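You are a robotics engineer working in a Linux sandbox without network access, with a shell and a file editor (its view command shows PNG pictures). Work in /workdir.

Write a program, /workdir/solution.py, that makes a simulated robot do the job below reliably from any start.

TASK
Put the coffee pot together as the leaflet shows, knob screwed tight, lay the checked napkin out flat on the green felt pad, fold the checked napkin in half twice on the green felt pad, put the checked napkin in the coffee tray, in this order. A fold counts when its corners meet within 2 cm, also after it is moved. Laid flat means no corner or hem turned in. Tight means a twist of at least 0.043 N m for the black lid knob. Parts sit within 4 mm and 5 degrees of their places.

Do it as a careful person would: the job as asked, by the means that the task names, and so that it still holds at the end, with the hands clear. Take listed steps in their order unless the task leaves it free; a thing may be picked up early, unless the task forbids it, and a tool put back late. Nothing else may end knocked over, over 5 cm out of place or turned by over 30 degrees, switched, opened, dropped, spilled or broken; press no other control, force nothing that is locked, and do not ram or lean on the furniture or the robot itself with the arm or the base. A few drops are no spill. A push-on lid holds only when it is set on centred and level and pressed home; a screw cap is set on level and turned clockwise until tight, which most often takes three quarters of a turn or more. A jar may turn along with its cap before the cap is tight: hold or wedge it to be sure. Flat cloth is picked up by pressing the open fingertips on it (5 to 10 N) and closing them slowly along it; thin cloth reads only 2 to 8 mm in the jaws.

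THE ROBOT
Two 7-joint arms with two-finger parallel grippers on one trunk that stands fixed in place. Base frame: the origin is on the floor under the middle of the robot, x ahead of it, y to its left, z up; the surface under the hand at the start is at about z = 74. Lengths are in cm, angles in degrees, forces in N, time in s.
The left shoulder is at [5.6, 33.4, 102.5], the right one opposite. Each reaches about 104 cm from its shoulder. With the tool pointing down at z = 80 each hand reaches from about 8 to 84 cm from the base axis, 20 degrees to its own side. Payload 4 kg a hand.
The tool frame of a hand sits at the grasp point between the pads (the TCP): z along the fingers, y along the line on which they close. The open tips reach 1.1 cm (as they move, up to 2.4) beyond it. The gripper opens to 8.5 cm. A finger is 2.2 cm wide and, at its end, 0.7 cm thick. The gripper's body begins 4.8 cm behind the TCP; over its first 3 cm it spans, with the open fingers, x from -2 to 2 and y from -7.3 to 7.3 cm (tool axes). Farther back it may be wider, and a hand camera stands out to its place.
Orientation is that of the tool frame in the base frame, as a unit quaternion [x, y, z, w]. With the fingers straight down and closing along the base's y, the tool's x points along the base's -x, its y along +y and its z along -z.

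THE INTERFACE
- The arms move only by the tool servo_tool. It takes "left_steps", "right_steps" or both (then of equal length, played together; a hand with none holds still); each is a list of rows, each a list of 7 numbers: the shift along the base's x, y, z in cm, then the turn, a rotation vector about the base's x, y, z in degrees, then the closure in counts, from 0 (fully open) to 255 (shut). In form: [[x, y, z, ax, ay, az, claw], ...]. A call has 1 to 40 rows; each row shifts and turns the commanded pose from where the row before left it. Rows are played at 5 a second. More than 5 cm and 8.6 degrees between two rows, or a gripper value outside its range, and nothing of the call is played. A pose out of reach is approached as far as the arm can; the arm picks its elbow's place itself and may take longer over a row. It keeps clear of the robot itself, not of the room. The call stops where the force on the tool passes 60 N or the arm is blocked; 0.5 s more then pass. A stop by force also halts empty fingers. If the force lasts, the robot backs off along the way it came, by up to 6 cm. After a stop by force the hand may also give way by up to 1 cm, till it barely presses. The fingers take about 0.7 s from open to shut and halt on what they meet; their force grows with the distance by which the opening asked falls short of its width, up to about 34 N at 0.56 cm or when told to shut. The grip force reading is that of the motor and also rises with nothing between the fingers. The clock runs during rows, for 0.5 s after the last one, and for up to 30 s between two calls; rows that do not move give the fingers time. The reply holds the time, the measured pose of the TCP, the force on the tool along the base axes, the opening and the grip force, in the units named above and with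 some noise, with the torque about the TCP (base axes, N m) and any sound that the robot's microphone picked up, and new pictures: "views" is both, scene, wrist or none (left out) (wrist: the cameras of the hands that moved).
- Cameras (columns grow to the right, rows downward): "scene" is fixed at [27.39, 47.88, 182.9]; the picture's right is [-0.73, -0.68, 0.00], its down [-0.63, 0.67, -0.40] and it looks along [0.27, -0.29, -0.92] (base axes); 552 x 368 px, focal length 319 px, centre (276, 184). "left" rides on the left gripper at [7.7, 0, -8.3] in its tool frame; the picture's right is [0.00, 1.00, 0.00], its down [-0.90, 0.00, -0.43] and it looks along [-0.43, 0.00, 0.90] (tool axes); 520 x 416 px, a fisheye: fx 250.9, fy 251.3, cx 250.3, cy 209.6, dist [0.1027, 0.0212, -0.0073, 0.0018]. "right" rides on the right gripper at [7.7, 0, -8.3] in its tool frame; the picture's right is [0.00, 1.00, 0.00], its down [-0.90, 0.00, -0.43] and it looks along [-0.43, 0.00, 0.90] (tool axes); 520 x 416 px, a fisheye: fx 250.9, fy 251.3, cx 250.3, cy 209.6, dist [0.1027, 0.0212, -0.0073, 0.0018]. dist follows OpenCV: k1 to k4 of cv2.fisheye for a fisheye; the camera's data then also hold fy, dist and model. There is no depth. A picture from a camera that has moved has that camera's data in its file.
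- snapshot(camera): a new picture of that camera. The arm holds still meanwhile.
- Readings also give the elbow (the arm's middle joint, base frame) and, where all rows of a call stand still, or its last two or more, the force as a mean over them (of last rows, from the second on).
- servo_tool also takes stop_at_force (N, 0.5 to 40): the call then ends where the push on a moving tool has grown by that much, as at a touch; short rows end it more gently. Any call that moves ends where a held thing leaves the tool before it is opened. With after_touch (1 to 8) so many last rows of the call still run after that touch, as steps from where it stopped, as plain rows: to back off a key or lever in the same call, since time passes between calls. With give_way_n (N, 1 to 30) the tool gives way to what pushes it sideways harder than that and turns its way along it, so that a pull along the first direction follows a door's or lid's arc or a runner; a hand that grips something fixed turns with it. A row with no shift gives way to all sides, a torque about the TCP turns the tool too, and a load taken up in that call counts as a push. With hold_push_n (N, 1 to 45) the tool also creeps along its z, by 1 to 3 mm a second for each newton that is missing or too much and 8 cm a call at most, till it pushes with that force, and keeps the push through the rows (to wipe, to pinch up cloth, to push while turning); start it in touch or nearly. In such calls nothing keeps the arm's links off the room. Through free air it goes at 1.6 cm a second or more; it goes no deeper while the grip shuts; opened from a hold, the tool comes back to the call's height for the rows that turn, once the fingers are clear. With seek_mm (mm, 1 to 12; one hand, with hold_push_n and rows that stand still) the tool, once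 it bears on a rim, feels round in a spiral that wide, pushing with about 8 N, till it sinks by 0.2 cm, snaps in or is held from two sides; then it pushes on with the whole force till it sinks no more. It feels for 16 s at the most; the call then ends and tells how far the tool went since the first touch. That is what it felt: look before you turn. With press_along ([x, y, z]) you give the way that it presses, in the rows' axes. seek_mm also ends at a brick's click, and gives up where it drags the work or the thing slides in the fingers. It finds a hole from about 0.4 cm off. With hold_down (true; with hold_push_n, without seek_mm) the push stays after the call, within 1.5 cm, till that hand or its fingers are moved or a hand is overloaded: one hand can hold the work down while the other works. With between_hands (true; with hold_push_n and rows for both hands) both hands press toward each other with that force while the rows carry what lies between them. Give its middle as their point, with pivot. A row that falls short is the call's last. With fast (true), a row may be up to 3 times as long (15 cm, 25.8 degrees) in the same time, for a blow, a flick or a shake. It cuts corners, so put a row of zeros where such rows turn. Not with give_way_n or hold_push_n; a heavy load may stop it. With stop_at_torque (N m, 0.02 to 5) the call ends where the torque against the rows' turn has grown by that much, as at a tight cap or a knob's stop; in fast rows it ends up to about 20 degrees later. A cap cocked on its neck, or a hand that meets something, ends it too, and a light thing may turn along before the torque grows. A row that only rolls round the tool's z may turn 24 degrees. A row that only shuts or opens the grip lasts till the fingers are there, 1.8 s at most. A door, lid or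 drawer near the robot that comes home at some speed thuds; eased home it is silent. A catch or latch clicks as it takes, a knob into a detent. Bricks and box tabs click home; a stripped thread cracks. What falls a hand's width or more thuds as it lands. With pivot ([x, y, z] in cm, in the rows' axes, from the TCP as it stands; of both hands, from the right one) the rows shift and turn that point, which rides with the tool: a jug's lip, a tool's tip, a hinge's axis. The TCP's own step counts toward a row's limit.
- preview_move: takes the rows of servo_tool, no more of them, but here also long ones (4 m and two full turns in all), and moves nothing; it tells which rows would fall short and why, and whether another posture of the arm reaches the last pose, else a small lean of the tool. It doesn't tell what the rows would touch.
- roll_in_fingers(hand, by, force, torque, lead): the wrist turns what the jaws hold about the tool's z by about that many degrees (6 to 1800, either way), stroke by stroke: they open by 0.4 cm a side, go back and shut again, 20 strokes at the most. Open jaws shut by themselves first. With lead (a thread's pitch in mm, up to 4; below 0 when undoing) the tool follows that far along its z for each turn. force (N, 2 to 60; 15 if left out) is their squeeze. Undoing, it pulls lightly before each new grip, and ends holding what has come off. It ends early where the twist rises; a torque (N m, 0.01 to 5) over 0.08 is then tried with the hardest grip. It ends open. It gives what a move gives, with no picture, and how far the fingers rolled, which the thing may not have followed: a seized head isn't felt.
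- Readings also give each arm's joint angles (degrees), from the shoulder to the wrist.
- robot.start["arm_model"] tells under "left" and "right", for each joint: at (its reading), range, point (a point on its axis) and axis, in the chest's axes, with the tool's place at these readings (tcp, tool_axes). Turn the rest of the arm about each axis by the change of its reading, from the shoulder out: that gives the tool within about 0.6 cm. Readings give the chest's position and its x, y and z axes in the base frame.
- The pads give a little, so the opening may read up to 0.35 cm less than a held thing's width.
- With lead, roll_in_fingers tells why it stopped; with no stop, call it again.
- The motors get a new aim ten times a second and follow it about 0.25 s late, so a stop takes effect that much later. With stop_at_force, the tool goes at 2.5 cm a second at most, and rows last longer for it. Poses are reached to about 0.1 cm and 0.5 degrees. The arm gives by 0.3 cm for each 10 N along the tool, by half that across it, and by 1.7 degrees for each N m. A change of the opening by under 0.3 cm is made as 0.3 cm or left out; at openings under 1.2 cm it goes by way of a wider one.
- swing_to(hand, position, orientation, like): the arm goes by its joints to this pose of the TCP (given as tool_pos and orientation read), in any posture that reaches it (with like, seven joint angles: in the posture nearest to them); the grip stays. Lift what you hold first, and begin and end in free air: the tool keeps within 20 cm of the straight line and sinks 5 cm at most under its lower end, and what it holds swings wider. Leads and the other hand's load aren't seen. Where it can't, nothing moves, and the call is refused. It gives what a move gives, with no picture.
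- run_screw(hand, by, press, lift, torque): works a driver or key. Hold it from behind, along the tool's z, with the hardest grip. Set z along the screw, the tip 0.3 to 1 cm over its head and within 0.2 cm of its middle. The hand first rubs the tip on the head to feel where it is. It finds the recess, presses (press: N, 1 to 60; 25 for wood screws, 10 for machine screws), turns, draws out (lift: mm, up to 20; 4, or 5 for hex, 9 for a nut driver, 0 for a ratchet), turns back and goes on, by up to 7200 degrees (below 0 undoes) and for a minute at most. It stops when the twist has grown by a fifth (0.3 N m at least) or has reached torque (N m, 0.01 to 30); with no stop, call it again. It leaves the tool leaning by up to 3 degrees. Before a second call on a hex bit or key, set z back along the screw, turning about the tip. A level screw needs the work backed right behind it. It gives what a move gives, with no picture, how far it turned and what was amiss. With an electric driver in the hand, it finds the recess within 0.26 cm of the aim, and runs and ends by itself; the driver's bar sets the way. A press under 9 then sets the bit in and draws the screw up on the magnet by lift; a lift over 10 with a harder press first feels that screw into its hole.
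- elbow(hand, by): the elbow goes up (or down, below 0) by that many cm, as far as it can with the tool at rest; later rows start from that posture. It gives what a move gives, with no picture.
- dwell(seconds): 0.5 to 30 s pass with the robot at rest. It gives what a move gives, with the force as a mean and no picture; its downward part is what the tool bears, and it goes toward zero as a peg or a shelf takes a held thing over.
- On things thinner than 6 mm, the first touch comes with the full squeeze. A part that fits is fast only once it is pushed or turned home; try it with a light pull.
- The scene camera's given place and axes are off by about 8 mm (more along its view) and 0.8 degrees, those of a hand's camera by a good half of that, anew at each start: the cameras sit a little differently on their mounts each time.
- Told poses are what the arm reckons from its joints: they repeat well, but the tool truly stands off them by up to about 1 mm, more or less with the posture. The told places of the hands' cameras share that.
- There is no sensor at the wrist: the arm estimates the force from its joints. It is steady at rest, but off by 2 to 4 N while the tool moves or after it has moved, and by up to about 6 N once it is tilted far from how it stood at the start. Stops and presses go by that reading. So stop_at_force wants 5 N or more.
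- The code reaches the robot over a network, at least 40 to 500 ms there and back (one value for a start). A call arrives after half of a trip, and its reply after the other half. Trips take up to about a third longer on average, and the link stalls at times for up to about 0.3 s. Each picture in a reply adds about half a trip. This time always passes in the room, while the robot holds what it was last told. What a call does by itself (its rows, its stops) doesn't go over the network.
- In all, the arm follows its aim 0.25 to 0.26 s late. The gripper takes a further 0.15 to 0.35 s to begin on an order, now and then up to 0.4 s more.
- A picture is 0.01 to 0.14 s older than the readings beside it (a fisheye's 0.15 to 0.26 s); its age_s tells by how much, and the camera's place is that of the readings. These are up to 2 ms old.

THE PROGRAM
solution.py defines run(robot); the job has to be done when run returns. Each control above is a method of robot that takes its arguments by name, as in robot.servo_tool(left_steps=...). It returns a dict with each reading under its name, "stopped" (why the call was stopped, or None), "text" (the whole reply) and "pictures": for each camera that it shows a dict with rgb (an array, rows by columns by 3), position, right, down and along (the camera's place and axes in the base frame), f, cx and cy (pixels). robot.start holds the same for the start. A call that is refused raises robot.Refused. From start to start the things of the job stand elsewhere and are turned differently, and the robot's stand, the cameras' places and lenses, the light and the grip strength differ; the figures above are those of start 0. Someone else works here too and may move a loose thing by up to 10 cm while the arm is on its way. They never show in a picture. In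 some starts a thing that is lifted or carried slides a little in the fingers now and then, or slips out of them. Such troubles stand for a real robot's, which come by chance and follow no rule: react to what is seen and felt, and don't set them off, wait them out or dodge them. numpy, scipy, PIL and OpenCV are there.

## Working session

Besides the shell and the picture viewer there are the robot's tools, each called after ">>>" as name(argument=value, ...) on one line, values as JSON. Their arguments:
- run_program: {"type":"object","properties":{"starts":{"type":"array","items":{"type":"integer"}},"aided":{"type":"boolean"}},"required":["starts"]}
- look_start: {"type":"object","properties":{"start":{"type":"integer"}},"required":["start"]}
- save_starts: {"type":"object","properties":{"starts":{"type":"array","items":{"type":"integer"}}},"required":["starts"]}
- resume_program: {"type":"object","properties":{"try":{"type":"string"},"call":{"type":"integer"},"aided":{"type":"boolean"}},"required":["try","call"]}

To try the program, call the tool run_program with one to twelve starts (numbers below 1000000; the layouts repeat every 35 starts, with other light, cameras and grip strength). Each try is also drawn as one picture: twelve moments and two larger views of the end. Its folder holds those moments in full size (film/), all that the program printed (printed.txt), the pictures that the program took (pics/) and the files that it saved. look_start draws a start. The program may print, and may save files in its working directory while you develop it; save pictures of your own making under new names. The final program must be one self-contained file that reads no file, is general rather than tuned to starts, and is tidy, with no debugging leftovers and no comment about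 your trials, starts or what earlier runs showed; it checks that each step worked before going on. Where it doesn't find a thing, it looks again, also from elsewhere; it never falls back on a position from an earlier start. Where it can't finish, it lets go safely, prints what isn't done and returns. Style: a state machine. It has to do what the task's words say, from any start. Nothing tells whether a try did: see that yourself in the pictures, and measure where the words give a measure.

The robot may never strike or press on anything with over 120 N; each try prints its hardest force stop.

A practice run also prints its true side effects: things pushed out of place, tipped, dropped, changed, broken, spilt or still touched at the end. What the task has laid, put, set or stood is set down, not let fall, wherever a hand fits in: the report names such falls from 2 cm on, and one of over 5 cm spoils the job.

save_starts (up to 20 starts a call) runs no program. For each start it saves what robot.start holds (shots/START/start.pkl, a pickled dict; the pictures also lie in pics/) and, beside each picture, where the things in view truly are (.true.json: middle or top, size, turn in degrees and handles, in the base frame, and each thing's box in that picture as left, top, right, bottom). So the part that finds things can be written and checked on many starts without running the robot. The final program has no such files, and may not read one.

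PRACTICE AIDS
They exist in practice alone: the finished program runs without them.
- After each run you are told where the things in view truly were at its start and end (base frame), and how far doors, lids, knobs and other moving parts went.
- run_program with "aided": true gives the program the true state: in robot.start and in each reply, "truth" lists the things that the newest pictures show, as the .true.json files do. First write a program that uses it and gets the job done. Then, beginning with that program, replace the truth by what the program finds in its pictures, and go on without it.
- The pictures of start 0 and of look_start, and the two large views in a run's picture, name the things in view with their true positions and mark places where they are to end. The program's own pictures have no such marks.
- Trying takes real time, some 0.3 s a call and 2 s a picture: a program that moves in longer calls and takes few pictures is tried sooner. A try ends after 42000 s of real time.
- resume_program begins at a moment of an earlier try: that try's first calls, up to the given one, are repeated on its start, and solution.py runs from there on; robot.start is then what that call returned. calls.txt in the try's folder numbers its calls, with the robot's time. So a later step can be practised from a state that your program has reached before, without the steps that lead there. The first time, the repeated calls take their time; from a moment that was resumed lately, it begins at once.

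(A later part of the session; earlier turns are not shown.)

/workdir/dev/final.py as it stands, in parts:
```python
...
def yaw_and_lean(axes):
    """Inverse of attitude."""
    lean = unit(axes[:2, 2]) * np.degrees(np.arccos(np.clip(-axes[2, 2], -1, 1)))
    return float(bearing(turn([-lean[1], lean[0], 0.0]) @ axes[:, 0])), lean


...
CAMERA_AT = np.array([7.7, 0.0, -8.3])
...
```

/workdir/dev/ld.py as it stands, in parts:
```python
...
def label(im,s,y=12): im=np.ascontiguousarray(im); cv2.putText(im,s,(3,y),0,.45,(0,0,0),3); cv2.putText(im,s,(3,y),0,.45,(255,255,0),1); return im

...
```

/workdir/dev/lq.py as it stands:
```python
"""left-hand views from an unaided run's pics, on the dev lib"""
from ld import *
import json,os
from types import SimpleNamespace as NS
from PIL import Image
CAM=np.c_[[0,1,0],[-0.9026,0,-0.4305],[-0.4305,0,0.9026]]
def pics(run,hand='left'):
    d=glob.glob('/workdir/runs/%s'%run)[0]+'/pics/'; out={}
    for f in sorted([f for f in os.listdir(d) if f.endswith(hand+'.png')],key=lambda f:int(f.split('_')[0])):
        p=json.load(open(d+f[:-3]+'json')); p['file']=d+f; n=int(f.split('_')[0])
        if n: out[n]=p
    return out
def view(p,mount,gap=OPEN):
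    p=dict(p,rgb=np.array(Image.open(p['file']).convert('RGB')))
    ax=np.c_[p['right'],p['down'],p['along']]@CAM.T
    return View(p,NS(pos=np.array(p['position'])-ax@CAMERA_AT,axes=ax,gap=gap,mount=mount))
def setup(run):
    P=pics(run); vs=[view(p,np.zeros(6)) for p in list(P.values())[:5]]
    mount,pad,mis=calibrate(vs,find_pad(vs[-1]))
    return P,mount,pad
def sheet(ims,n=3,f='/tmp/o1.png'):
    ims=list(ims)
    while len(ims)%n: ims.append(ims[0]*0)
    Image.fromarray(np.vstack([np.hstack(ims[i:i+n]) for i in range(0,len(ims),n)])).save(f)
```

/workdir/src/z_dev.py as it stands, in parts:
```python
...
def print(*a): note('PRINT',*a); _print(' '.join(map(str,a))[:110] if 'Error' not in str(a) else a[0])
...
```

View /workdir/runs/139_start380/film.png

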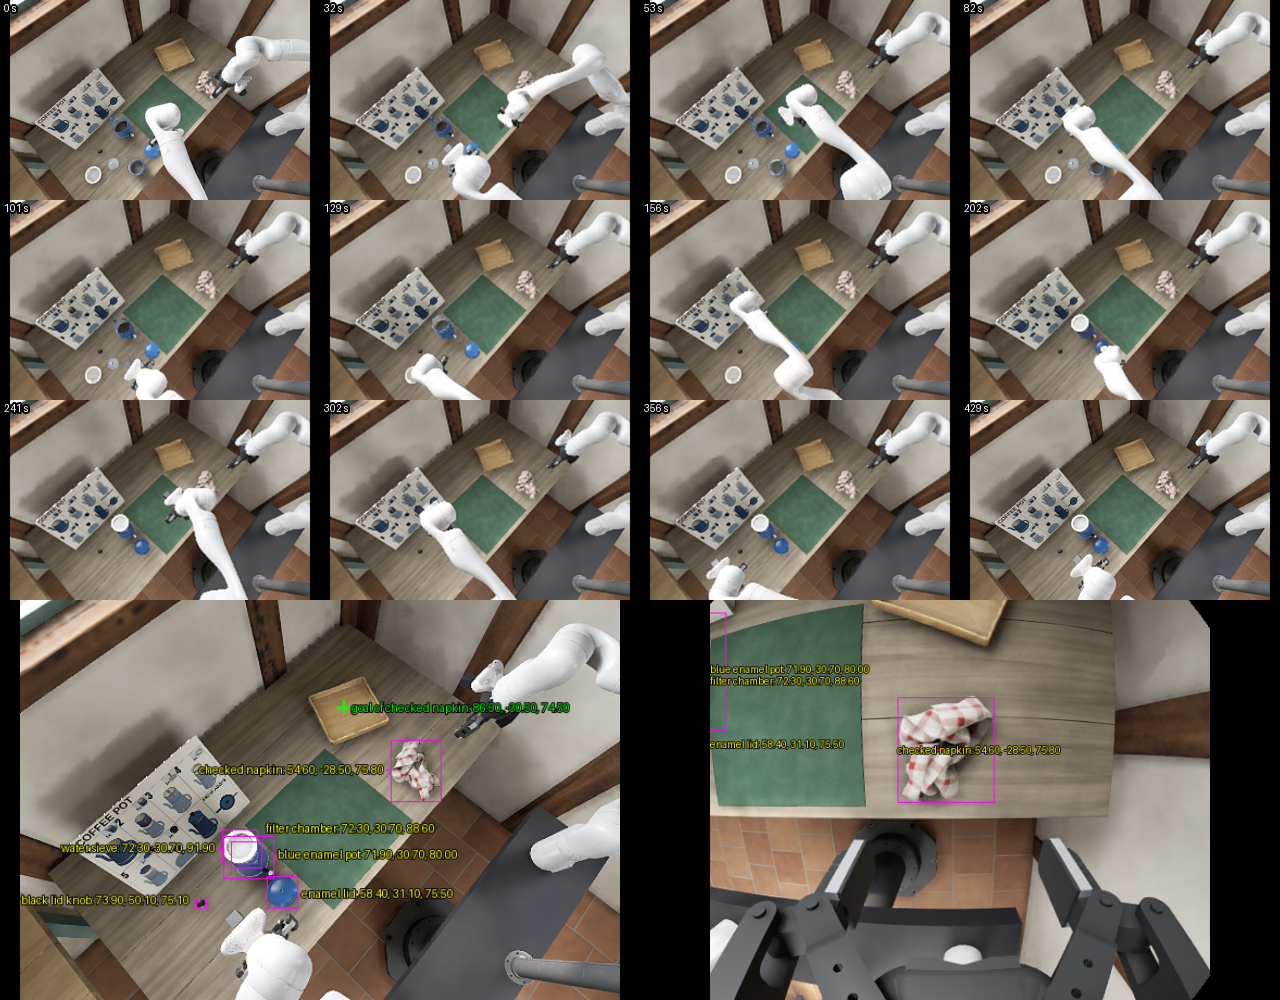

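```bash
cd /workdir && cat src/m_job.py
```

```text
# ---------------------------------------------------------------- the state machine

class Machine:
    """Each state is a method that does one step, checks it and returns the next state."""

    patience = 8

    def __init__(self, rig):
        self.rig, self.room = rig, rig.room
        self.visits = Counter()

    def run(self):
        """Runs from the state begin to the end; False where a state has been tried too often."""
        state = self.begin
        while state is not None:
            self.visits[state.__name__] += 1
            if self.visits[state.__name__] > self.patience:
                with contextlib.suppress(Trouble, self.rig.robot.Refused):
                    self.abandon()
                return False
            try:
                state = state()
            except (Trouble, self.rig.robot.Refused) as trouble:
                print("%s: %s" % (state.__name__, trouble))
                state = self.recover
        return True

    def abandon(self):
        for arm in self.rig.arms:
            self.free_hand(arm)

    def raise_hand(self, arm, by):
        self.rig.move({arm: [arm.within_reach(arm.goal._replace(pos=arm.pos + by * UP))]}, step=1.5)

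    def free_hand(self, arm):
        """Opens the fingers a little and draws them back and up."""
        self.rig.grip(arm, min(arm.gap + 1.5, OPEN))
        self.rig.move({arm: [arm.within_reach(arm.goal._replace(pos=arm.pos - 4 * arm.axes[:, 2]))]}, step=1.5)
        self.raise_hand(arm, 5)

    def search_shift(self, state):
        """Nothing at first; then ever other and wider steps aside, for a state that looks for something."""
        return 4 * min(self.visits[state] - 1, 3) * heading(130 * self.visits[state])

    def view_tray(self, near):
        return self.rig.look(self.rig.right, viewpoint(at(near, TABLE), 40, 0, (30, 0)))

    def sight_tray(self, near):
        tray = find_tray(self.view_tray(near), near, self.room.pad)
        self.room.tray = tray or self.room.tray
        return tray

    def rest_goal(self, arm):
        beside = 0.0 if self.room.pad is None else self.room.pad.centre[1]
        return Goal(np.array([48.0, beside + 36 * arm.side, TABLE + 34]), attitude(0, (14, 0)), OPEN)

    def park(self, arm):
        """Takes the hand to its place of rest. Out of an awkward posture, it rises over everything and swings there."""
        rest = self.rest_goal(arm)
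        if abs(arm.axes[1, 2]) < 0.5 and norm(arm.pos - rest.pos) > 2:
            with contextlib.suppress(Trouble):
                self.rig.travel(arm, rest)
        if norm(arm.pos - rest.pos) > 2 or abs(arm.joints[2]) > 25:
            self.raise_hand(arm, max(TABLE + 29 - arm.pos[2], 0))
            self.rig.swing(arm, rest)


class Bearings(Machine):
    """Finds the pad and calibrates both hand cameras on it."""

    def begin(self):
        for arm in self.rig.arms:
            self.rig.swing(arm, self.rest_goal(arm))
        return self.seek_pad

    def recover(self):
        return self.begin

    def seek_pad(self):
        ahead = np.array([58.0, (0, 15, -15)[(self.visits["seek_pad"] - 1) % 3], TABLE])
        self.room.pad = find_pad(self.rig.look(self.rig.right, viewpoint(ahead, 44)))
        return self.seek_pad if self.room.pad is None else self.calibrate_camera

    def calibrate_camera(self):
        """Looks from far and from near, which tells a shift of the camera from a tilt."""
        arm = self.rig.left if self.rig.right.mount.any() else self.rig.right
        middle = at(self.room.pad.centre, PAD_TOP)
        looks = (0, 10, 36, 80, 8), (-16, 0, 17, 80, 0), (-16, 0, 17, -90, 0), (0, -10, 36, -70, 8), (0, 0, 42, 0, 14)
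        views = [self.rig.look(arm, viewpoint(middle + [ahead, aside * arm.side, 0], distance, yaw * arm.side, (lean, 0)))
                 for ahead, aside, distance, yaw, lean in looks]
        mount, pad, misfit = calibrate(views, find_pad(views[-1]) or self.room.pad)
        if misfit > 0.1 or np.abs(mount).max() > 3:
            raise Trouble("the pad's edges do not fit")
        arm.mount, self.room.pad, self.room.napkin = mount, pad, pad.place([-5, -28])
        return self.seek_tray if arm is self.rig.right else None

    def seek_tray(self):
        if not self.sight_tray(self.room.pad.centre + [22, -32] + self.search_shift("seek_tray")):
            return self.seek_tray
        self.park(self.rig.right)
        return self.calibrate_camera


class Assembly(Machine):
    """Stacks the parts on the pot in the leaflet's order with the left hand, and screws the knob tight."""

    def __init__(self, rig):
        super().__init__(rig)
        self.arm = rig.left
        self.stack = [POT]
        self.feet = {}
        self.spout = heading(0)
        self.held = self.stance = None
        self.sag = 0.0
        self.set_in = self.threaded = False

    @property
    def part(self):
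        return LEAFLET[len(self.stack) - 1]

    @property
    def stack_top(self):
        return TABLE + max(part.seat + part.height for part in self.stack)

    def record(self, part, foot):
        self.feet[part] = foot
        self.room.posts[part.name] = [(foot, part.radius, foot[2] + part.height)]
        if part is POT:
            self.room.posts[part.name] += [(foot[:2] + out * self.spout, 1.5, foot[2] + part.height)
                                           for out in (-8.7, -6.5, 6.5, 8.7)]

    def holding(self, part):
        return self.arm.asked_gap == SHUT and -0.3 < self.arm.gap - part.grasp.width < 0.5

    @property
    def laden(self):
        return self.held is not None and self.arm.asked_gap == SHUT and self.arm.gap > 0.2

    def held_pose(self):
        """The held part's foot and axis in the base frame."""
        foot, axis = self.held
        return self.arm.pos + self.arm.axes @ foot, self.arm.axes @ axis

    def note_held(self, foot, axis):
        self.held = (foot - self.arm.pos) @ self.arm.axes, axis @ self.arm.axes

    def carrying_goal(self, foot, yaw):
        """The goal that holds the part upright with its foot there."""
        axes = attitude(yaw)
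        axis = axes @ self.held[1]
        axes = turn(unit(np.cross(axis, UP)) * np.degrees(np.arccos(np.clip(axis[2], -1, 1)))) @ axes
        return Goal(foot - axes @ self.held[0], axes, SHUT)

    def carry(self, part, foot, yaw):
        rim = self.held[0] + part.radius * unit(np.cross(at(heading(np.arange(0, 360, 30)), 0), self.held[1]))
        self.rig.travel(self.arm, self.carrying_goal(foot, yaw), rim, (part.name,), step=3)

    def beside_stack(self, part):
        """A place next to the stack's top and the yaw that faces it, such that the held part passes over little else."""
        start, options = self.held_pose()[0], []
        for swing in range(-90, 91, 15):
            yaw = bearing(self.arm.outward(self.feet[POT])) + swing
            foot = at(self.feet[POT][:2] - (POT.radius + max(part.radius, 2.5) + 0.7) * heading(yaw), self.stack_top + 2.5)
            rooms = [self.room.clearance(point[None], [part.name]) for point in at(np.linspace(start, foot, 10), TABLE)]
            overlaps = np.maximum(part.radius + 0.5 - np.array(rooms), 0)
            slack = self.arm.slack(self.carrying_goal(foot, yaw))
            options.append((5 * min(slack, 1) - overlaps.mean() - overlaps[-1] - abs(swing) / 200, foot, yaw))
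        return max(options, key=lambda option: option[0])[1:]

    def grasp_goal(self, part):
        """The most upright grasp of the part that the arm reaches with room around the hand."""
        foot, grasp, arm = self.feet[part], part.grasp, self.arm
        options = []
        for swing, side, tilt in itertools.product(range(-140, 141, 20), (1, -1), (0, 8, 16, 24)):
            yaw = bearing(arm.outward(foot)) + swing
            axes = attitude(yaw, tilt * heading(yaw))
            tips = foot + at(side * grasp.radius * heading(yaw + 90), part.height - grasp.depth + tilt / 90)
            goal = Goal(tips - tip_length(grasp.width) * axes[:, 2], axes, grasp.gap)
            room = self.room.clearance(arm.outline(goal), self.beneath(part))
            slack = arm.slack(goal._replace(pos=goal.pos + 4 * UP))
            options.append((min(room, 3) + 5 * min(slack, 0.3) - tilt / 16 - abs(swing) / 200, goal))
        return max(options, key=lambda option: option[0])[1]

    def slanting_approach(self, part):
        """Goals that lead the fingers from aside to the upper end of a part that has fallen over or is hemmed in.

        The hand leans as little as the room allows, both now and when it sets the part down upright.
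        """
        (foot, axis, _), grasp, arm = self.stance, part.grasp, self.arm
        tilt = round(np.degrees(np.arccos(axis[2])))
        below = 0 if grasp.radius else grasp.depth / 2
        ways = [bearing(axis)] if tilt else range(0, 360, 15)
        holds = [(1, 0), (-1, 0)] if tilt or grasp.radius else [(0, 0), (0, 15), (0, -15)]
        options = []
        for way, swing, (side, roll), lean in itertools.product(ways, (0, 180), holds, range(max(tilt - 65, 0), 66, 5)):
            axes = attitude(way + swing, -lean * heading(way)) @ turn([roll, 0, 0])
            touch = foot + (part.height - below) * axis + at(side * grasp.radius * heading(way + 90), 0.25)
            goals = [Goal(touch + (beyond - tip_length(grasp.width)) * axes[:, 2], axes, grasp.gap)
                     for beyond in (-3.8, grasp.depth - below)]
            room = sum(min(self.room.clearance(arm.outline(goal), [part.name]), 2) for goal in goals)
            goals.insert(0, arm.within_reach(goals[0]._replace(pos=goals[0].pos + part.height * UP)))
            slack = min(map(arm.slack, goals + [arm.within_reach(Goal(touch, attitude(way + swing)))]))
            if (tilt - lean if swing else lean) <= CAMERA_LEAN:
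                options.append((room + 5 * min(slack, 0.3) - (abs(lean - tilt / 2) + abs(roll)) / 40 - swing / 500, goals))
        return max(options, key=lambda option: option[0])[1]

    def straddling_approach(self, part):
        """Goals that lead the fingers from above to both sides of a fallen part's waist."""
        (foot, axis, _), arm = self.stance, self.arm
        way, square = bearing(axis), round(np.degrees(np.arcsin(axis[2])))
        gap = min(2 * part.radius + 2, OPEN)
        options = []
        for swing, lean, roll in itertools.product((0, 180), range(square, 50, 10), range(-24, 25, 8)):
            axes = turn(roll * axis) @ attitude(way + swing, lean * heading(way))
            goals = [Goal(foot + FIGURES[part].waist * axis + (beyond - tip_length(gap - 1)) * axes[:, 2], axes, gap)
                     for beyond in (-part.radius - 2, 0.8)]
            room = min(min(self.room.clearance(arm.outline(goal), [part.name]), 2) for goal in goals)
            slack = min(map(arm.slack, goals))
            if arm.outline(goals[1])[:, 2].min() > self.feet[part][2] + 0.1:
                options.append((room + 5 * min(slack, 0.3) - (lean + abs(roll)) / 40, goals))
        return max(options, key=lambda option: option[0])[1]

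    def beneath(self, part):
        """The names of the part and of those that it stands on."""
        return [other.name for other, foot in self.feet.items() if norm((foot - self.feet[part])[:2]) < 3]

    def sight(self, view, part, blur=0.0):
        """Follows the part if it has moved by more than the view's blur; how far, or None if it is not there."""
        foot = self.feet[part]
        sighting = find_part([view], part, foot, 3, foot[2])
        note("sight", part.name, sighting.foot, sighting.quality)
        moved = norm(sighting.foot - foot)
        if sighting.quality < part.ring.least * (FAINTER if moved < 0.4 else 1):
            return None
        if moved > blur:
            self.record(part, sighting.foot)
        return moved

    def seize(self, part, approach):
        self.rig.go({self.arm: approach}, stop_at_force=10)
        self.rig.grip(self.arm, SHUT)
        if not self.holding(part):
            raise Trouble("the jaws read %.1f cm on the %s" % (self.arm.gap, part.name))

    def take(self, part):
        """Grips the part, unless a look on the way shows that it stands elsewhere."""
        rig, arm = self.rig, self.arm
        goal = self.grasp_goal(part)
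        grip = goal.pos - self.feet[part]
        on_table = self.feet[part][2] < TABLE + 1
        hovers = [Goal(part.height * UP - goal.axes @ [CAMERA_AT[0], 0, 4.5], goal.axes, OPEN),
                  goal._replace(pos=grip + (part.grasp.depth + 0.8) * UP)]
        for hover in hovers:
            hover = arm.within_reach(hover._replace(pos=self.feet[part] + hover.pos))
            if hover.gap == OPEN and (not on_table or self.room.clearance(arm.outline(hover), [part.name]) < 1.5):
                continue
            rig.travel(arm, hover if on_table else hover._replace(pos=hover.pos + 2.5 * UP))
            moved = self.sight(rig.picture(arm), part, 0.45 * (part is KNOB and hover.gap < OPEN)) if on_table else 0
            if moved is None or moved > 0.7:
                raise Trouble("the %s is not where it was" % part.name)
        goal = goal._replace(pos=self.feet[part] + grip)
        self.seize(part, [goal._replace(pos=at(goal.pos, arm.pos[2] - 0.4)), goal])
        across = (self.feet[part] - arm.pos) @ arm.axes[:, 1]
        self.note_held(self.feet[part] + arm.axes[:, 1] * (np.sign(across) * part.grasp.radius - across), UP)
        self.sag = sag_of(rig.picture(arm), part, self.held_pose()[0])
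        note("gripped", part.name, arm.gap, "nominal", err(part, self.held_pose()[0] + part.height / 2 * UP, arm), self.sag)

    def lower(self, *feet):
        """Lowers the held part's foot through these places till it is borne; how far short it stopped."""
        arm = self.arm
        grip = arm.pos - self.held_pose()[0]
        for _ in range(2):
            ahead = [foot for foot in feet[:-1] if foot[2] < self.held_pose()[0][2]] + [feet[-1]]
            self.rig.move({arm: [Goal(foot + grip) for foot in ahead]}, step=0.3, stop_at_force=7)
            if self.held_pose()[0][2] - feet[-1][2] < 0.15:
                break
        return self.held_pose()[0][2] - feet[-1][2]

    def wiggle(self, foot):
        """Lets the held part down from this place of its foot in small circles, wider at each try, in which it finds a narrow fit."""
        start, radius = foot + self.arm.pos - self.held_pose()[0], np.interp(self.visits["seat"], [1, 4], [0.25, 0.55])
        circles = [Goal(start + at(radius * heading(45 * k), -k / 48)) for k in range(38)]
        self.rig.move({self.arm: circles}, step=0.4, stop_at_force=12)

    def let_go(self, part):
        foot = self.held_pose()[0]
        self.rig.grip(self.arm, max(self.arm.gap, part.grasp.width) + 1.4)
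        self.held = None
        self.record(part, foot)
        rise = part.grasp.depth + (3.5 if part is TAMPER else 1.5)
        self.raise_hand(self.arm, rise + 0.5)

    def set_down(self, offsets, yaws):
        """Sets the held part down at the offset from the pad's middle, and with the yaw, that leave most room."""
        def merit(spot, yaw):
            goal = self.carrying_goal(spot, yaw)
            room, hand_room = (self.room.clearance(points, [self.part.name]) for points in (spot[None], self.arm.outline(goal)))
            return min(room, 3 * hand_room, 3 * self.arm.slack(goal)) - norm(spot) / 20 - abs(yaw) / 100

        spots = [at(xy, self.room.ground(xy)) for xy in self.room.pad.centre + list(offsets)]
        spot, yaw = max(itertools.product(spots, yaws), key=lambda option: merit(*option))
        self.carry(self.part, spot + 2 * UP, yaw)
        self.lower(spot)
        self.let_go(self.part)
        self.record(self.part, spot)

    def look_down_on(self, target, closely=False):
        """A look with the fingers higher than all that may stand around, or a closer one where there is room."""
        near, far = (viewpoint(target, distance, bearing(self.arm.outward(target)))
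                     for distance in (19, max(23, self.stack_top + 15 - target[2])))
        return self.rig.look(self.arm, near if closely and self.room.clearance(self.arm.outline(near)) > 2 else far)

    # The states.

    def begin(self):
        return self.survey

    def recover(self):
        if self.laden:
            return self.set_aside
        self.held = None
        self.free_hand(self.arm)
        near_stack = POT in self.feet and norm((self.arm.pos - self.feet[POT])[:2]) < 10
        if self.visits["recover"] % 3 == 0:
            self.park(self.arm)
        return self.screw if self.threaded else self.inspect if near_stack else self.survey

    def abandon(self):
        if self.laden:
            self.set_aside()
        super().abandon()

    def survey(self):
        """Finds the pot and the loose parts; where one is missing, it looks again, also over the pad and on the stack."""
        again = self.visits["survey"] > 1
        lookouts = [((-8, 36), (14, 0)), ((10, 38), (25, 0)), ((0, 52), (14, 10))] + [((-4, 8), (14, 0))] * again
        centre = self.room.pad.centre + 4 * again * heading(130 * self.visits["survey"])
        views = [self.rig.look(self.arm, viewpoint(at(centre + offset, TABLE), 40, 0, lean)) for offset, lean in lookouts]
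        middle, half = self.room.pad.centre + [1, 38 - 12 * again], (23, 28 + 12 * again)
        found = []
        for part in (POT, LID, CHAMBER, SIEVE, TAMPER, KNOB):
            if part in self.stack[1:]:
                continue
            shown = self.topmost if part is POT else part
            sighting = find_part(views, shown, middle, half, TABLE + shown.seat * (part is POT), found)
            note("survey", part.name, sighting.foot, sighting.quality)
            if sighting.quality < 1.5 * shown.ring.least:
                view = self.look_down_on(sighting.foot + shown.height * UP)
                sighting = find_part([view], shown, sighting.foot, 4, sighting.foot[2])
                note("closer", part.name, sighting.foot, sighting.quality)
            if sighting.quality < shown.ring.least and part is CHAMBER:
                sighting = sighting._replace(foot=find_blue_body(views, middle, half, found))
            if sighting.quality < shown.ring.least and part not in FIGURES:
                if part in (POT, self.part):
                    return self.inspect if again and POT in self.feet else self.survey
                continue
            found.append((part, at(sighting.foot, TABLE if part is POT else self.room.ground(sighting.foot))))
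            if part is POT:
                self.spout = spout_line(views, found[0][1])
                self.shift_stack(shown, sighting.foot)
            else:
                self.record(*found[-1])
        return self.measure_pot if len(self.stack) == 1 else self.appraise

    @property
    def topmost(self):
        return max(self.stack, key=lambda part: part.seat + part.height)

    def shift_stack(self, part, foot):
        """Follows the whole stack if one of its parts shows that it has been moved."""
        if POT not in self.feet:
            self.record(POT, foot)
        shift = at(foot - self.feet[part], 0)
        if norm(shift) > 0.6:
            for member in self.stack:
                self.record(member, self.feet[member] + shift)
        return norm(shift) > 0.6

    def measure_pot(self):
        moved = self.sight(self.look_down_on(at(self.feet[POT], self.stack_top)), POT)
        if moved is None:
            return self.survey
        return self.draw_pot if norm(self.overreach()) > 0.6 else self.appraise

    def overreach(self):
        """The shift of the pot that lets an upright hand work on top of the stack."""
        top = Goal(at(self.feet[POT], TABLE + 26), attitude(0))
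        return self.arm.within_reach(top).pos - top.pos

    def draw_pot(self):
        shift = self.overreach()
        self.take(POT)
        start = self.arm.pos + 0.6 * UP
        self.rig.move({self.arm: [Goal(start), Goal(start + shift + 0.5 * unit(shift))]}, step=0.5)
        self.lower(at(self.held_pose()[0], TABLE))
        self.let_go(POT)
        self.record(POT, at(self.feet[POT], TABLE))
        return self.measure_pot

    def appraise(self):
        """Looks whether the next part has fallen over. An upturned knob takes two quarter turns, the first in any direction."""
        part = self.part
        if part not in FIGURES:
            return self.pick if part in self.feet else self.survey
        view = self.look_down_on(self.feet[part] + part.height * UP, part is KNOB)
        foot, axis, quality = self.stance = find_stance(view, part, self.feet[part])
        if axis[2] == 1 and find_part([view], KNOB_HOLE, foot, 0.2, foot[2]).quality > KNOB_HOLE.ring.least:
            axis = at(unit((foot - self.feet[POT])[:2]), 0)
            self.stance = Sighting(foot + part.height / 2 * (UP - axis), axis, quality)
        if axis[2] < 1 and quality > FIGURES[part].least:
            return self.fetch_out
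        return self.survey if self.sight(view, part) is None else self.pick

    def fetch_out(self):
        part, arm = self.part, self.arm
        above, ready, goal = self.slanting_approach(part)
        if self.stance.axis[2] < 1 and min(arm.slack(ready), arm.slack(goal)) < 0:
            return self.bring_near
        self.rig.travel(arm, above)
        self.seize(part, [ready, goal])
        self.note_held(*self.stance[:2])
        self.rig.go({arm: [Goal(ready.pos), Goal(above.pos)]}, step=1)
        note("righting", yaw_and_lean(goal.axes), self.arm.gap); shot(self.rig, self.arm, "up")
        return self.set_aside

    def bring_near(self):
        """Carries a fallen part that is too far out to be righted over to the pad, with its top toward the robot."""
        (foot, axis, _), part, arm = self.stance, self.part, self.arm
        ready, goal = self.straddling_approach(part)
        self.rig.travel(arm, ready)
        self.rig.go({arm: [goal]}, stop_at_force=10)
        self.rig.grip(arm, SHUT)
        self.note_held(at(foot + part.height / 2 * axis, self.feet[part][2]), UP)
        if arm.gap < part.radius:
            raise Trouble("the jaws read %.1f cm across the %s" % (arm.gap, part.name))
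        self.raise_hand(arm, 2.5)
        self.set_down([(-8, 8)], wrap(yaw_and_lean(goal.axes)[0] - bearing(axis) + np.array([150, 180, 210])))
        self.raise_hand(arm, part.radius)
        return self.appraise

    def pick(self):
        part, arm, foot = self.part, self.arm, self.feet[self.part]
        on_stack = foot[2] > TABLE + 1
        if not on_stack and self.room.clearance(arm.outline(self.grasp_goal(part)), [part.name]) < 0.5:
            self.stance = Sighting(foot, UP, 1.0)
            return self.fetch_out
        self.take(part)
        self.rig.go({arm: [Goal(arm.pos + (max(self.stack_top - foot[2], 0) * on_stack + 2.5) * UP)]}, step=1)
        return self.set_aside if on_stack or (part is KNOB and self.held[1][2] > -0.998) else self.offer

    def set_aside(self):
        """Stands the part on the table, to take it afresh."""
        self.set_down(itertools.product(range(-14, 7, 4), range(26, 51, 4)), (0, 90, -90))
        return self.survey

    def offer(self):
        """Holds the part beside the stack, where one picture shows both."""
        part = self.part
        self.carry(part, *self.beside_stack(part))
        if not self.holding(part):
            raise Trouble("the %s has slipped out" % part.name)
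        view = self.rig.picture(self.arm)
        below = find_part([view], self.topmost, self.feet[self.topmost], 11, self.feet[self.topmost][2])
        note("below", below.foot - self.feet[self.topmost], below.quality)
        if below.quality < self.topmost.ring.least:
            raise Trouble("the pot is not where it was")
        if self.shift_stack(self.topmost, below.foot):
            return self.set_aside if part is CHAMBER and norm(self.overreach()) > 0.6 else self.offer
        slid = sag_of(view, part, self.held_pose()[0]) - self.sag
        note("slid", slid)
        if slid > 0.3 and part in (CHAMBER, SIEVE):
            self.note_held(self.held_pose()[0] - slid * UP, UP)
        self.record(self.topmost, below.foot if self.topmost is not POT else (below.foot + self.feet[POT]) / 2)
        note("held", part.name, self.arm.gap, "nominal", err(part, self.held_pose()[0] + part.height / 2 * UP, self.arm))
        return self.start_thread if part is KNOB else self.seat

    def seat(self):
        """Enters the mouth below at its middle, and comes to rest on the pot's axis."""
        part, arm = self.part, self.arm
        mouth = at(self.feet[self.topmost], self.stack_top)
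        over = self.carrying_goal(mouth + 2 * UP, bearing(arm.outward(mouth)))
        self.rig.go({arm: [over]}, step=2, rest=1)
        self.lower(mouth + 0.7 * UP, at(mouth, TABLE + part.seat + 1.45))
        if part in (TAMPER, SIEVE) or self.visits["seat"] > 1:
            self.wiggle(at(mouth, self.held_pose()[0][2]))
        short = self.lower(at(mouth, TABLE + part.seat + 0.5), at(self.feet[POT], TABLE + part.seat))
        note("short", short)
        if short > (2.0 if part is TAMPER else 0.45):
            self.rig.move({arm: [over]}, step=1)
            return self.offer if self.visits["seat"] % 2 else self.set_aside
        self.let_go(part)
        self.set_in = True
        return self.inspect

    def inspect(self):
        """Looks whether the part sits in its place, or lies on top of the stack."""
        part = self.part
        view = self.look_down_on(at(self.feet[POT], max(self.stack_top, TABLE + part.seat + part.height)))
        shown = TAMPER_HEAD if part is TAMPER else part
        seated = find_part([view], shown, self.feet[POT], 2 if part in (TAMPER, KNOB) else 11, TABLE + part.seat)
        note("inspect", part.name, seated.foot - self.feet[POT], seated.quality, "ERR", err(part, seated.foot + part.height / 2 * UP))
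        play, least = 0.65 if part in (LID, KNOB) else 0.45, shown.ring.least * (FAINTER if part is KNOB else 1)
        sits = self.set_in and seated.quality > least and norm((seated.foot - self.feet[POT])[:2]) < play
        if sits and part is TAMPER:
            disc = find_part([view], TAMPER_DISC, seated.foot, 1.5, seated.foot[2])
            sits = disc.quality < TAMPER_DISC.ring.least or norm(disc.foot - seated.foot) < 0.4
        if sits:
            self.record(part, seated.foot)
            self.stack.append(part)
            self.visits.clear()
            self.set_in = False
            return None if part is KNOB else self.appraise
        self.set_in = False
        if self.threaded:
            return self.screw
        atop = find_part([view], part, self.feet[POT], min(part.radius + 1.7, 5), self.stack_top)
        best = max(seated, atop, key=lambda sighting: sighting.quality)
        note("atop", atop.foot - self.feet[POT], atop.quality)
        if best.quality < part.ring.least:
            return self.survey
        self.record(part, best.foot)
        return self.pick

    def twist(self, angle, push):
        """Turns the knob clockwise while pressing, so that friction holds the lid."""
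        count = int(angle / 12) + 1
        row = [0.0, 0.0, 0.0, *map(float, self.arm.axes[:, 2] * angle / count), counts(SHUT)]
        stopped = self.rig.play({self.arm: [[0.0] * 6 + [counts(SHUT)]] * 3 + [row] * count}, hold_push_n=push)
        if stopped:
            raise Trouble(stopped)

    def start_thread(self):
        """Sets the knob on the stud and gives it a first turn; it has caught if the lid then rises with it."""
        rig, arm, lid = self.rig, self.arm, self.feet[LID]
        over = self.carrying_goal(at(lid, self.stack_top + 1.5), bearing(arm.outward(lid)) + STROKE / 2)
        rig.go({arm: [over._replace(pos=at(arm.pos, over.pos[2])), over]}, step=2)
        rig.settle(arm, over)
        short = self.lower(at(lid, TABLE + KNOB.seat + THREAD))
        note("short", short)
        if short > 0.2 or self.visits["start_thread"] > 1:
            rig.play({arm: [[0.0] * 6 + [counts(SHUT)]] * 3}, hold_push_n=6, seek_mm=3)
        self.twist(STROKE, 5)
        low = arm.pos
        rig.settle(arm, Goal(low + 1.7 * UP), step=0.5)
        view = rig.picture(arm)
        stayed, risen = (find_part([view], LID, lid, 0.5, lid[2] + rise).quality for rise in (0, 1.7))
        note("risen", stayed, risen, arm.pos - low)
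        if risen < stayed:
            return self.offer
        rig.move({arm: [Goal(low + 0.1 * UP)]}, step=0.3, stop_at_force=10)
        self.held, self.threaded = None, True
        return self.screw

    def screw(self):
        """Runs the knob down with a turn to spare, then presses harder: the lid slips only above the wanted twist."""
        rig, arm = self.rig, self.arm
        grip = at(self.feet[POT], TABLE + KNOB.seat + KNOB.height - 1.2 + tip_length(KNOB.grasp.width))
        middle, loose = bearing(arm.outward(grip)), KNOB.grasp.width + 1.7
        if norm(arm.pos - grip) > 2:
            rig.travel(arm, Goal(grip + 2.5 * UP, attitude(middle), loose))
        for angle, push in [(STROKE, 5)] * 6 + [(45, 12)] * 2:
            rig.grip(arm, loose)
            rig.move({arm: [Goal(grip + push / 15 * UP, attitude(middle + angle / 2))]})
            rig.settle(arm, Goal(grip))
            rig.grip(arm, SHUT)
            if not self.holding(KNOB):
                self.threaded = False
                raise Trouble("the knob is not on the lid")
            self.twist(angle, push)
        rig.settle(arm, Goal(grip + 0.1 * UP), step=0.3)
        self.note_held(at(grip, TABLE + KNOB.seat), UP)
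        self.let_go(KNOB)
        self.set_in = True
        return self.inspect
```

```bash
cd /workdir/dev && cat > t_380.py <<'E'
from lq import *
P=pics('139_start380')
for n,p in P.items():
    if n>125:
        ax=np.c_[p['right'],p['down'],p['along']]@CAM.T
        print(n,np.round(np.array(p['position'])-ax@CAMERA_AT,1),[np.round(x) for x in yaw_and_lean(ax)])
sel=[n for n in P if n>=int(sys.argv[1])][:12]
sheet([label(np.array(Image.open(P[n]['file']).convert('RGB')),str(n)) for n in sel],4)
E
python3 t_380.py 135; grep -n "^LID\|^KNOB\|^Grasp\|class Grasp" -A3 ../src/e_parts.py | head -40
```

```text
130 [ 66.6  30.8 106.1] [np.float64(-2.0), array([14., -0.])]
133 [46.2 34.  81.7] [np.float64(-46.0), array([ 0., -0.])]
138 [ 49.4  41.3 104.2] [np.float64(0.0), array([14., -0.])]
140 [ 61.7  43.2 102.5] [np.float64(-0.0), array([25.,  0.])]
143 [ 57.4  51.9 103.7] [np.float64(0.0), array([14., 10.])]
145 [ 66.6  30.6 106. ] [np.float64(-2.0), array([14., -1.])]
147 [48.9 34.4 78.2] [np.float64(-22.0), array([22., -9.])]
149 [56.3 31.6 80.4] [np.float64(-22.0), array([22., -9.])]
157 [ 48.7  37.2 104.1] [np.float64(-0.0), array([14., -0.])]
159 [ 61.   39.3 102.5] [np.float64(0.0), array([25., -0.])]
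161 [ 56.7  48.  103.7] [np.float64(0.0), array([14., 10.])]
164 [ 52.8   9.3 104.1] [np.float64(0.0), array([14.,  0.])]
166 [49.1 34.6 78.2] [np.float64(-22.0), array([22., -9.])]
168 [56.5 31.5 80.4] [np.float64(-22.0), array([22., -9.])]
179 [ 52.8  43.2 104.1] [np.float64(0.0), array([14.,  0.])]
181 [ 65.2  45.2 102.5] [np.float64(0.0), array([25., -0.])]
184 [ 60.9  53.9 103.7] [np.float64(-0.0), array([14., 10.])]
186 [ 56.9  15.2 104.2] [np.float64(-0.0), array([14.,  0.])]
188 [49.1 28.4 78.1] [np.float64(18.0), array([23.,  7.])]
190 [56.6 30.8 80.3] [np.float64(18.0), array([23.,  8.])]
198 [ 45.6  42.6 104.1] [np.float64(0.0), array([14., -0.])]
200 [ 57.9  44.6 102.4] [np.float64(-0.0), array([25., -0.])]
202 [ 53.6  53.3 103.7] [np.float64(0.0), array([14., 10.])]
204 [ 49.6  14.6 104.2] [np.float64(0.0), array([14.,  0.])]
207 [ 66.7  30.8 106.1] [np.float64(-2.0), array([14., -1.])]
209 [49.5 34.4 78.1] [np.float64(-22.0), array([22., -9.])]
211 [56.9 31.6 80.3] [np.float64(-22.0), array([22., -9.])]
219 [ 50.7  37.4 104.1] [np.float64(-0.0), array([14., -0.])]
221 [ 63.2  39.5 102.5] [np.float64(0.0), array([25., -0.])]
223 [ 58.7  48.1 103.7] [np.float64(0.0), array([14., 10.])]
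225 [ 54.7   9.4 104.2] [np.float64(0.0), array([14., -0.])]
227 [49.7 34.5 78.1] [np.float64(-22.0), array([22., -9.])]
229 [57.1 31.5 80.4] [np.float64(-22.0), array([22., -9.])]
240 [ 51.4  44.7 104.2] [np.float64(0.0), array([14., -0.])]
242 [ 63.7  46.7 102.5] [np.float64(0.0), array([25.,  0.])]
245 [ 59.4  55.4 103.7] [np.float64(-0.0), array([14., 10.])]
247 [ 55.3  16.6 104.1] [np.float64(0.0), array([14.,  0.])]
249 [ 66.7  30.7 106. ] [np.float64(-2.0), array([14., -1.])]
251 [49.8 34.5 78.2] [np.float64(-22.0), array([23., -9.])]
253 [57.2 31.5 80.4] [np.float64(-22.0), array([22., -9.])]
261 [ 45.4  40.5 104.1] [np.float64(0.0), array([14.,  0.])]
263 [ 57.8  42.5 102.6] [np.float64(-0.0), array([25., -0.])]
265 [ 53.4  51.2 103.7] [np.float64(0.0), array([14., 10.])]
267 [ 49.5  12.5 104.1] [np.float64(0.0), array([14.,  0.])]
269 [49.9 34.5 78. ] [np.float64(-22.0), array([22., -9.])]
272 [57.3 31.4 80.5] [np.float64(-22.0), array([22., -9.])]
279 [ 52.4  38.7 104.2] [np.float64(-0.0), array([14.,  0.])]
281 [ 64.8  40.6 102.5] [np.float64(0.0), array([25., -0.])]
283 [ 60.4  49.3 103.6] [np.float64(-0.0), array([14., 10.])]
285 [ 56.4  10.6 104.2] [np.float64(-0.0), array([14.,  0.])]
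30:Grasp = namedtuple("Grasp", "radius depth gap width")
31-# seat is the height of the part's foot over the table once it is in place.
32-Part = namedtuple("Part", "name radius height seat ring grasp")
33-
--
38:LID = Part("lid", 4.6, 3.1, 18.0, Ring(4.6, 1.2, blueness, 0.22), Grasp(0.0, 0.55, 2.5, 0.55))
39:KNOB = Part("knob", 1.3, 2.3, 20.5, Ring(1.3, 1.6, darkness, 0.17), Grasp(0.0, 1.3, 4.5, 2.55))
40-# Within the chamber, the tamper shows by its bright head and by the dark gap around its disc.
41-TAMPER_HEAD = TAMPER._replace(ring=Ring(0.78, 5.5, lightness, 0.3))
42-TAMPER_DISC = TAMPER._replace(ring=Ring(3.3, 0.15, lightness, 0.25))
--
44:KNOB_HOLE = KNOB._replace(ring=Ring(0.3, 2.3, darkness, 0.45))
45-LEAFLET = (CHAMBER, TAMPER, SIEVE, LID, KNOB)
46-THREAD = 0.3  # how far the knob sinks as it is screwed on
47-STROKE = 220  # how far the wrist turns it at a time
```

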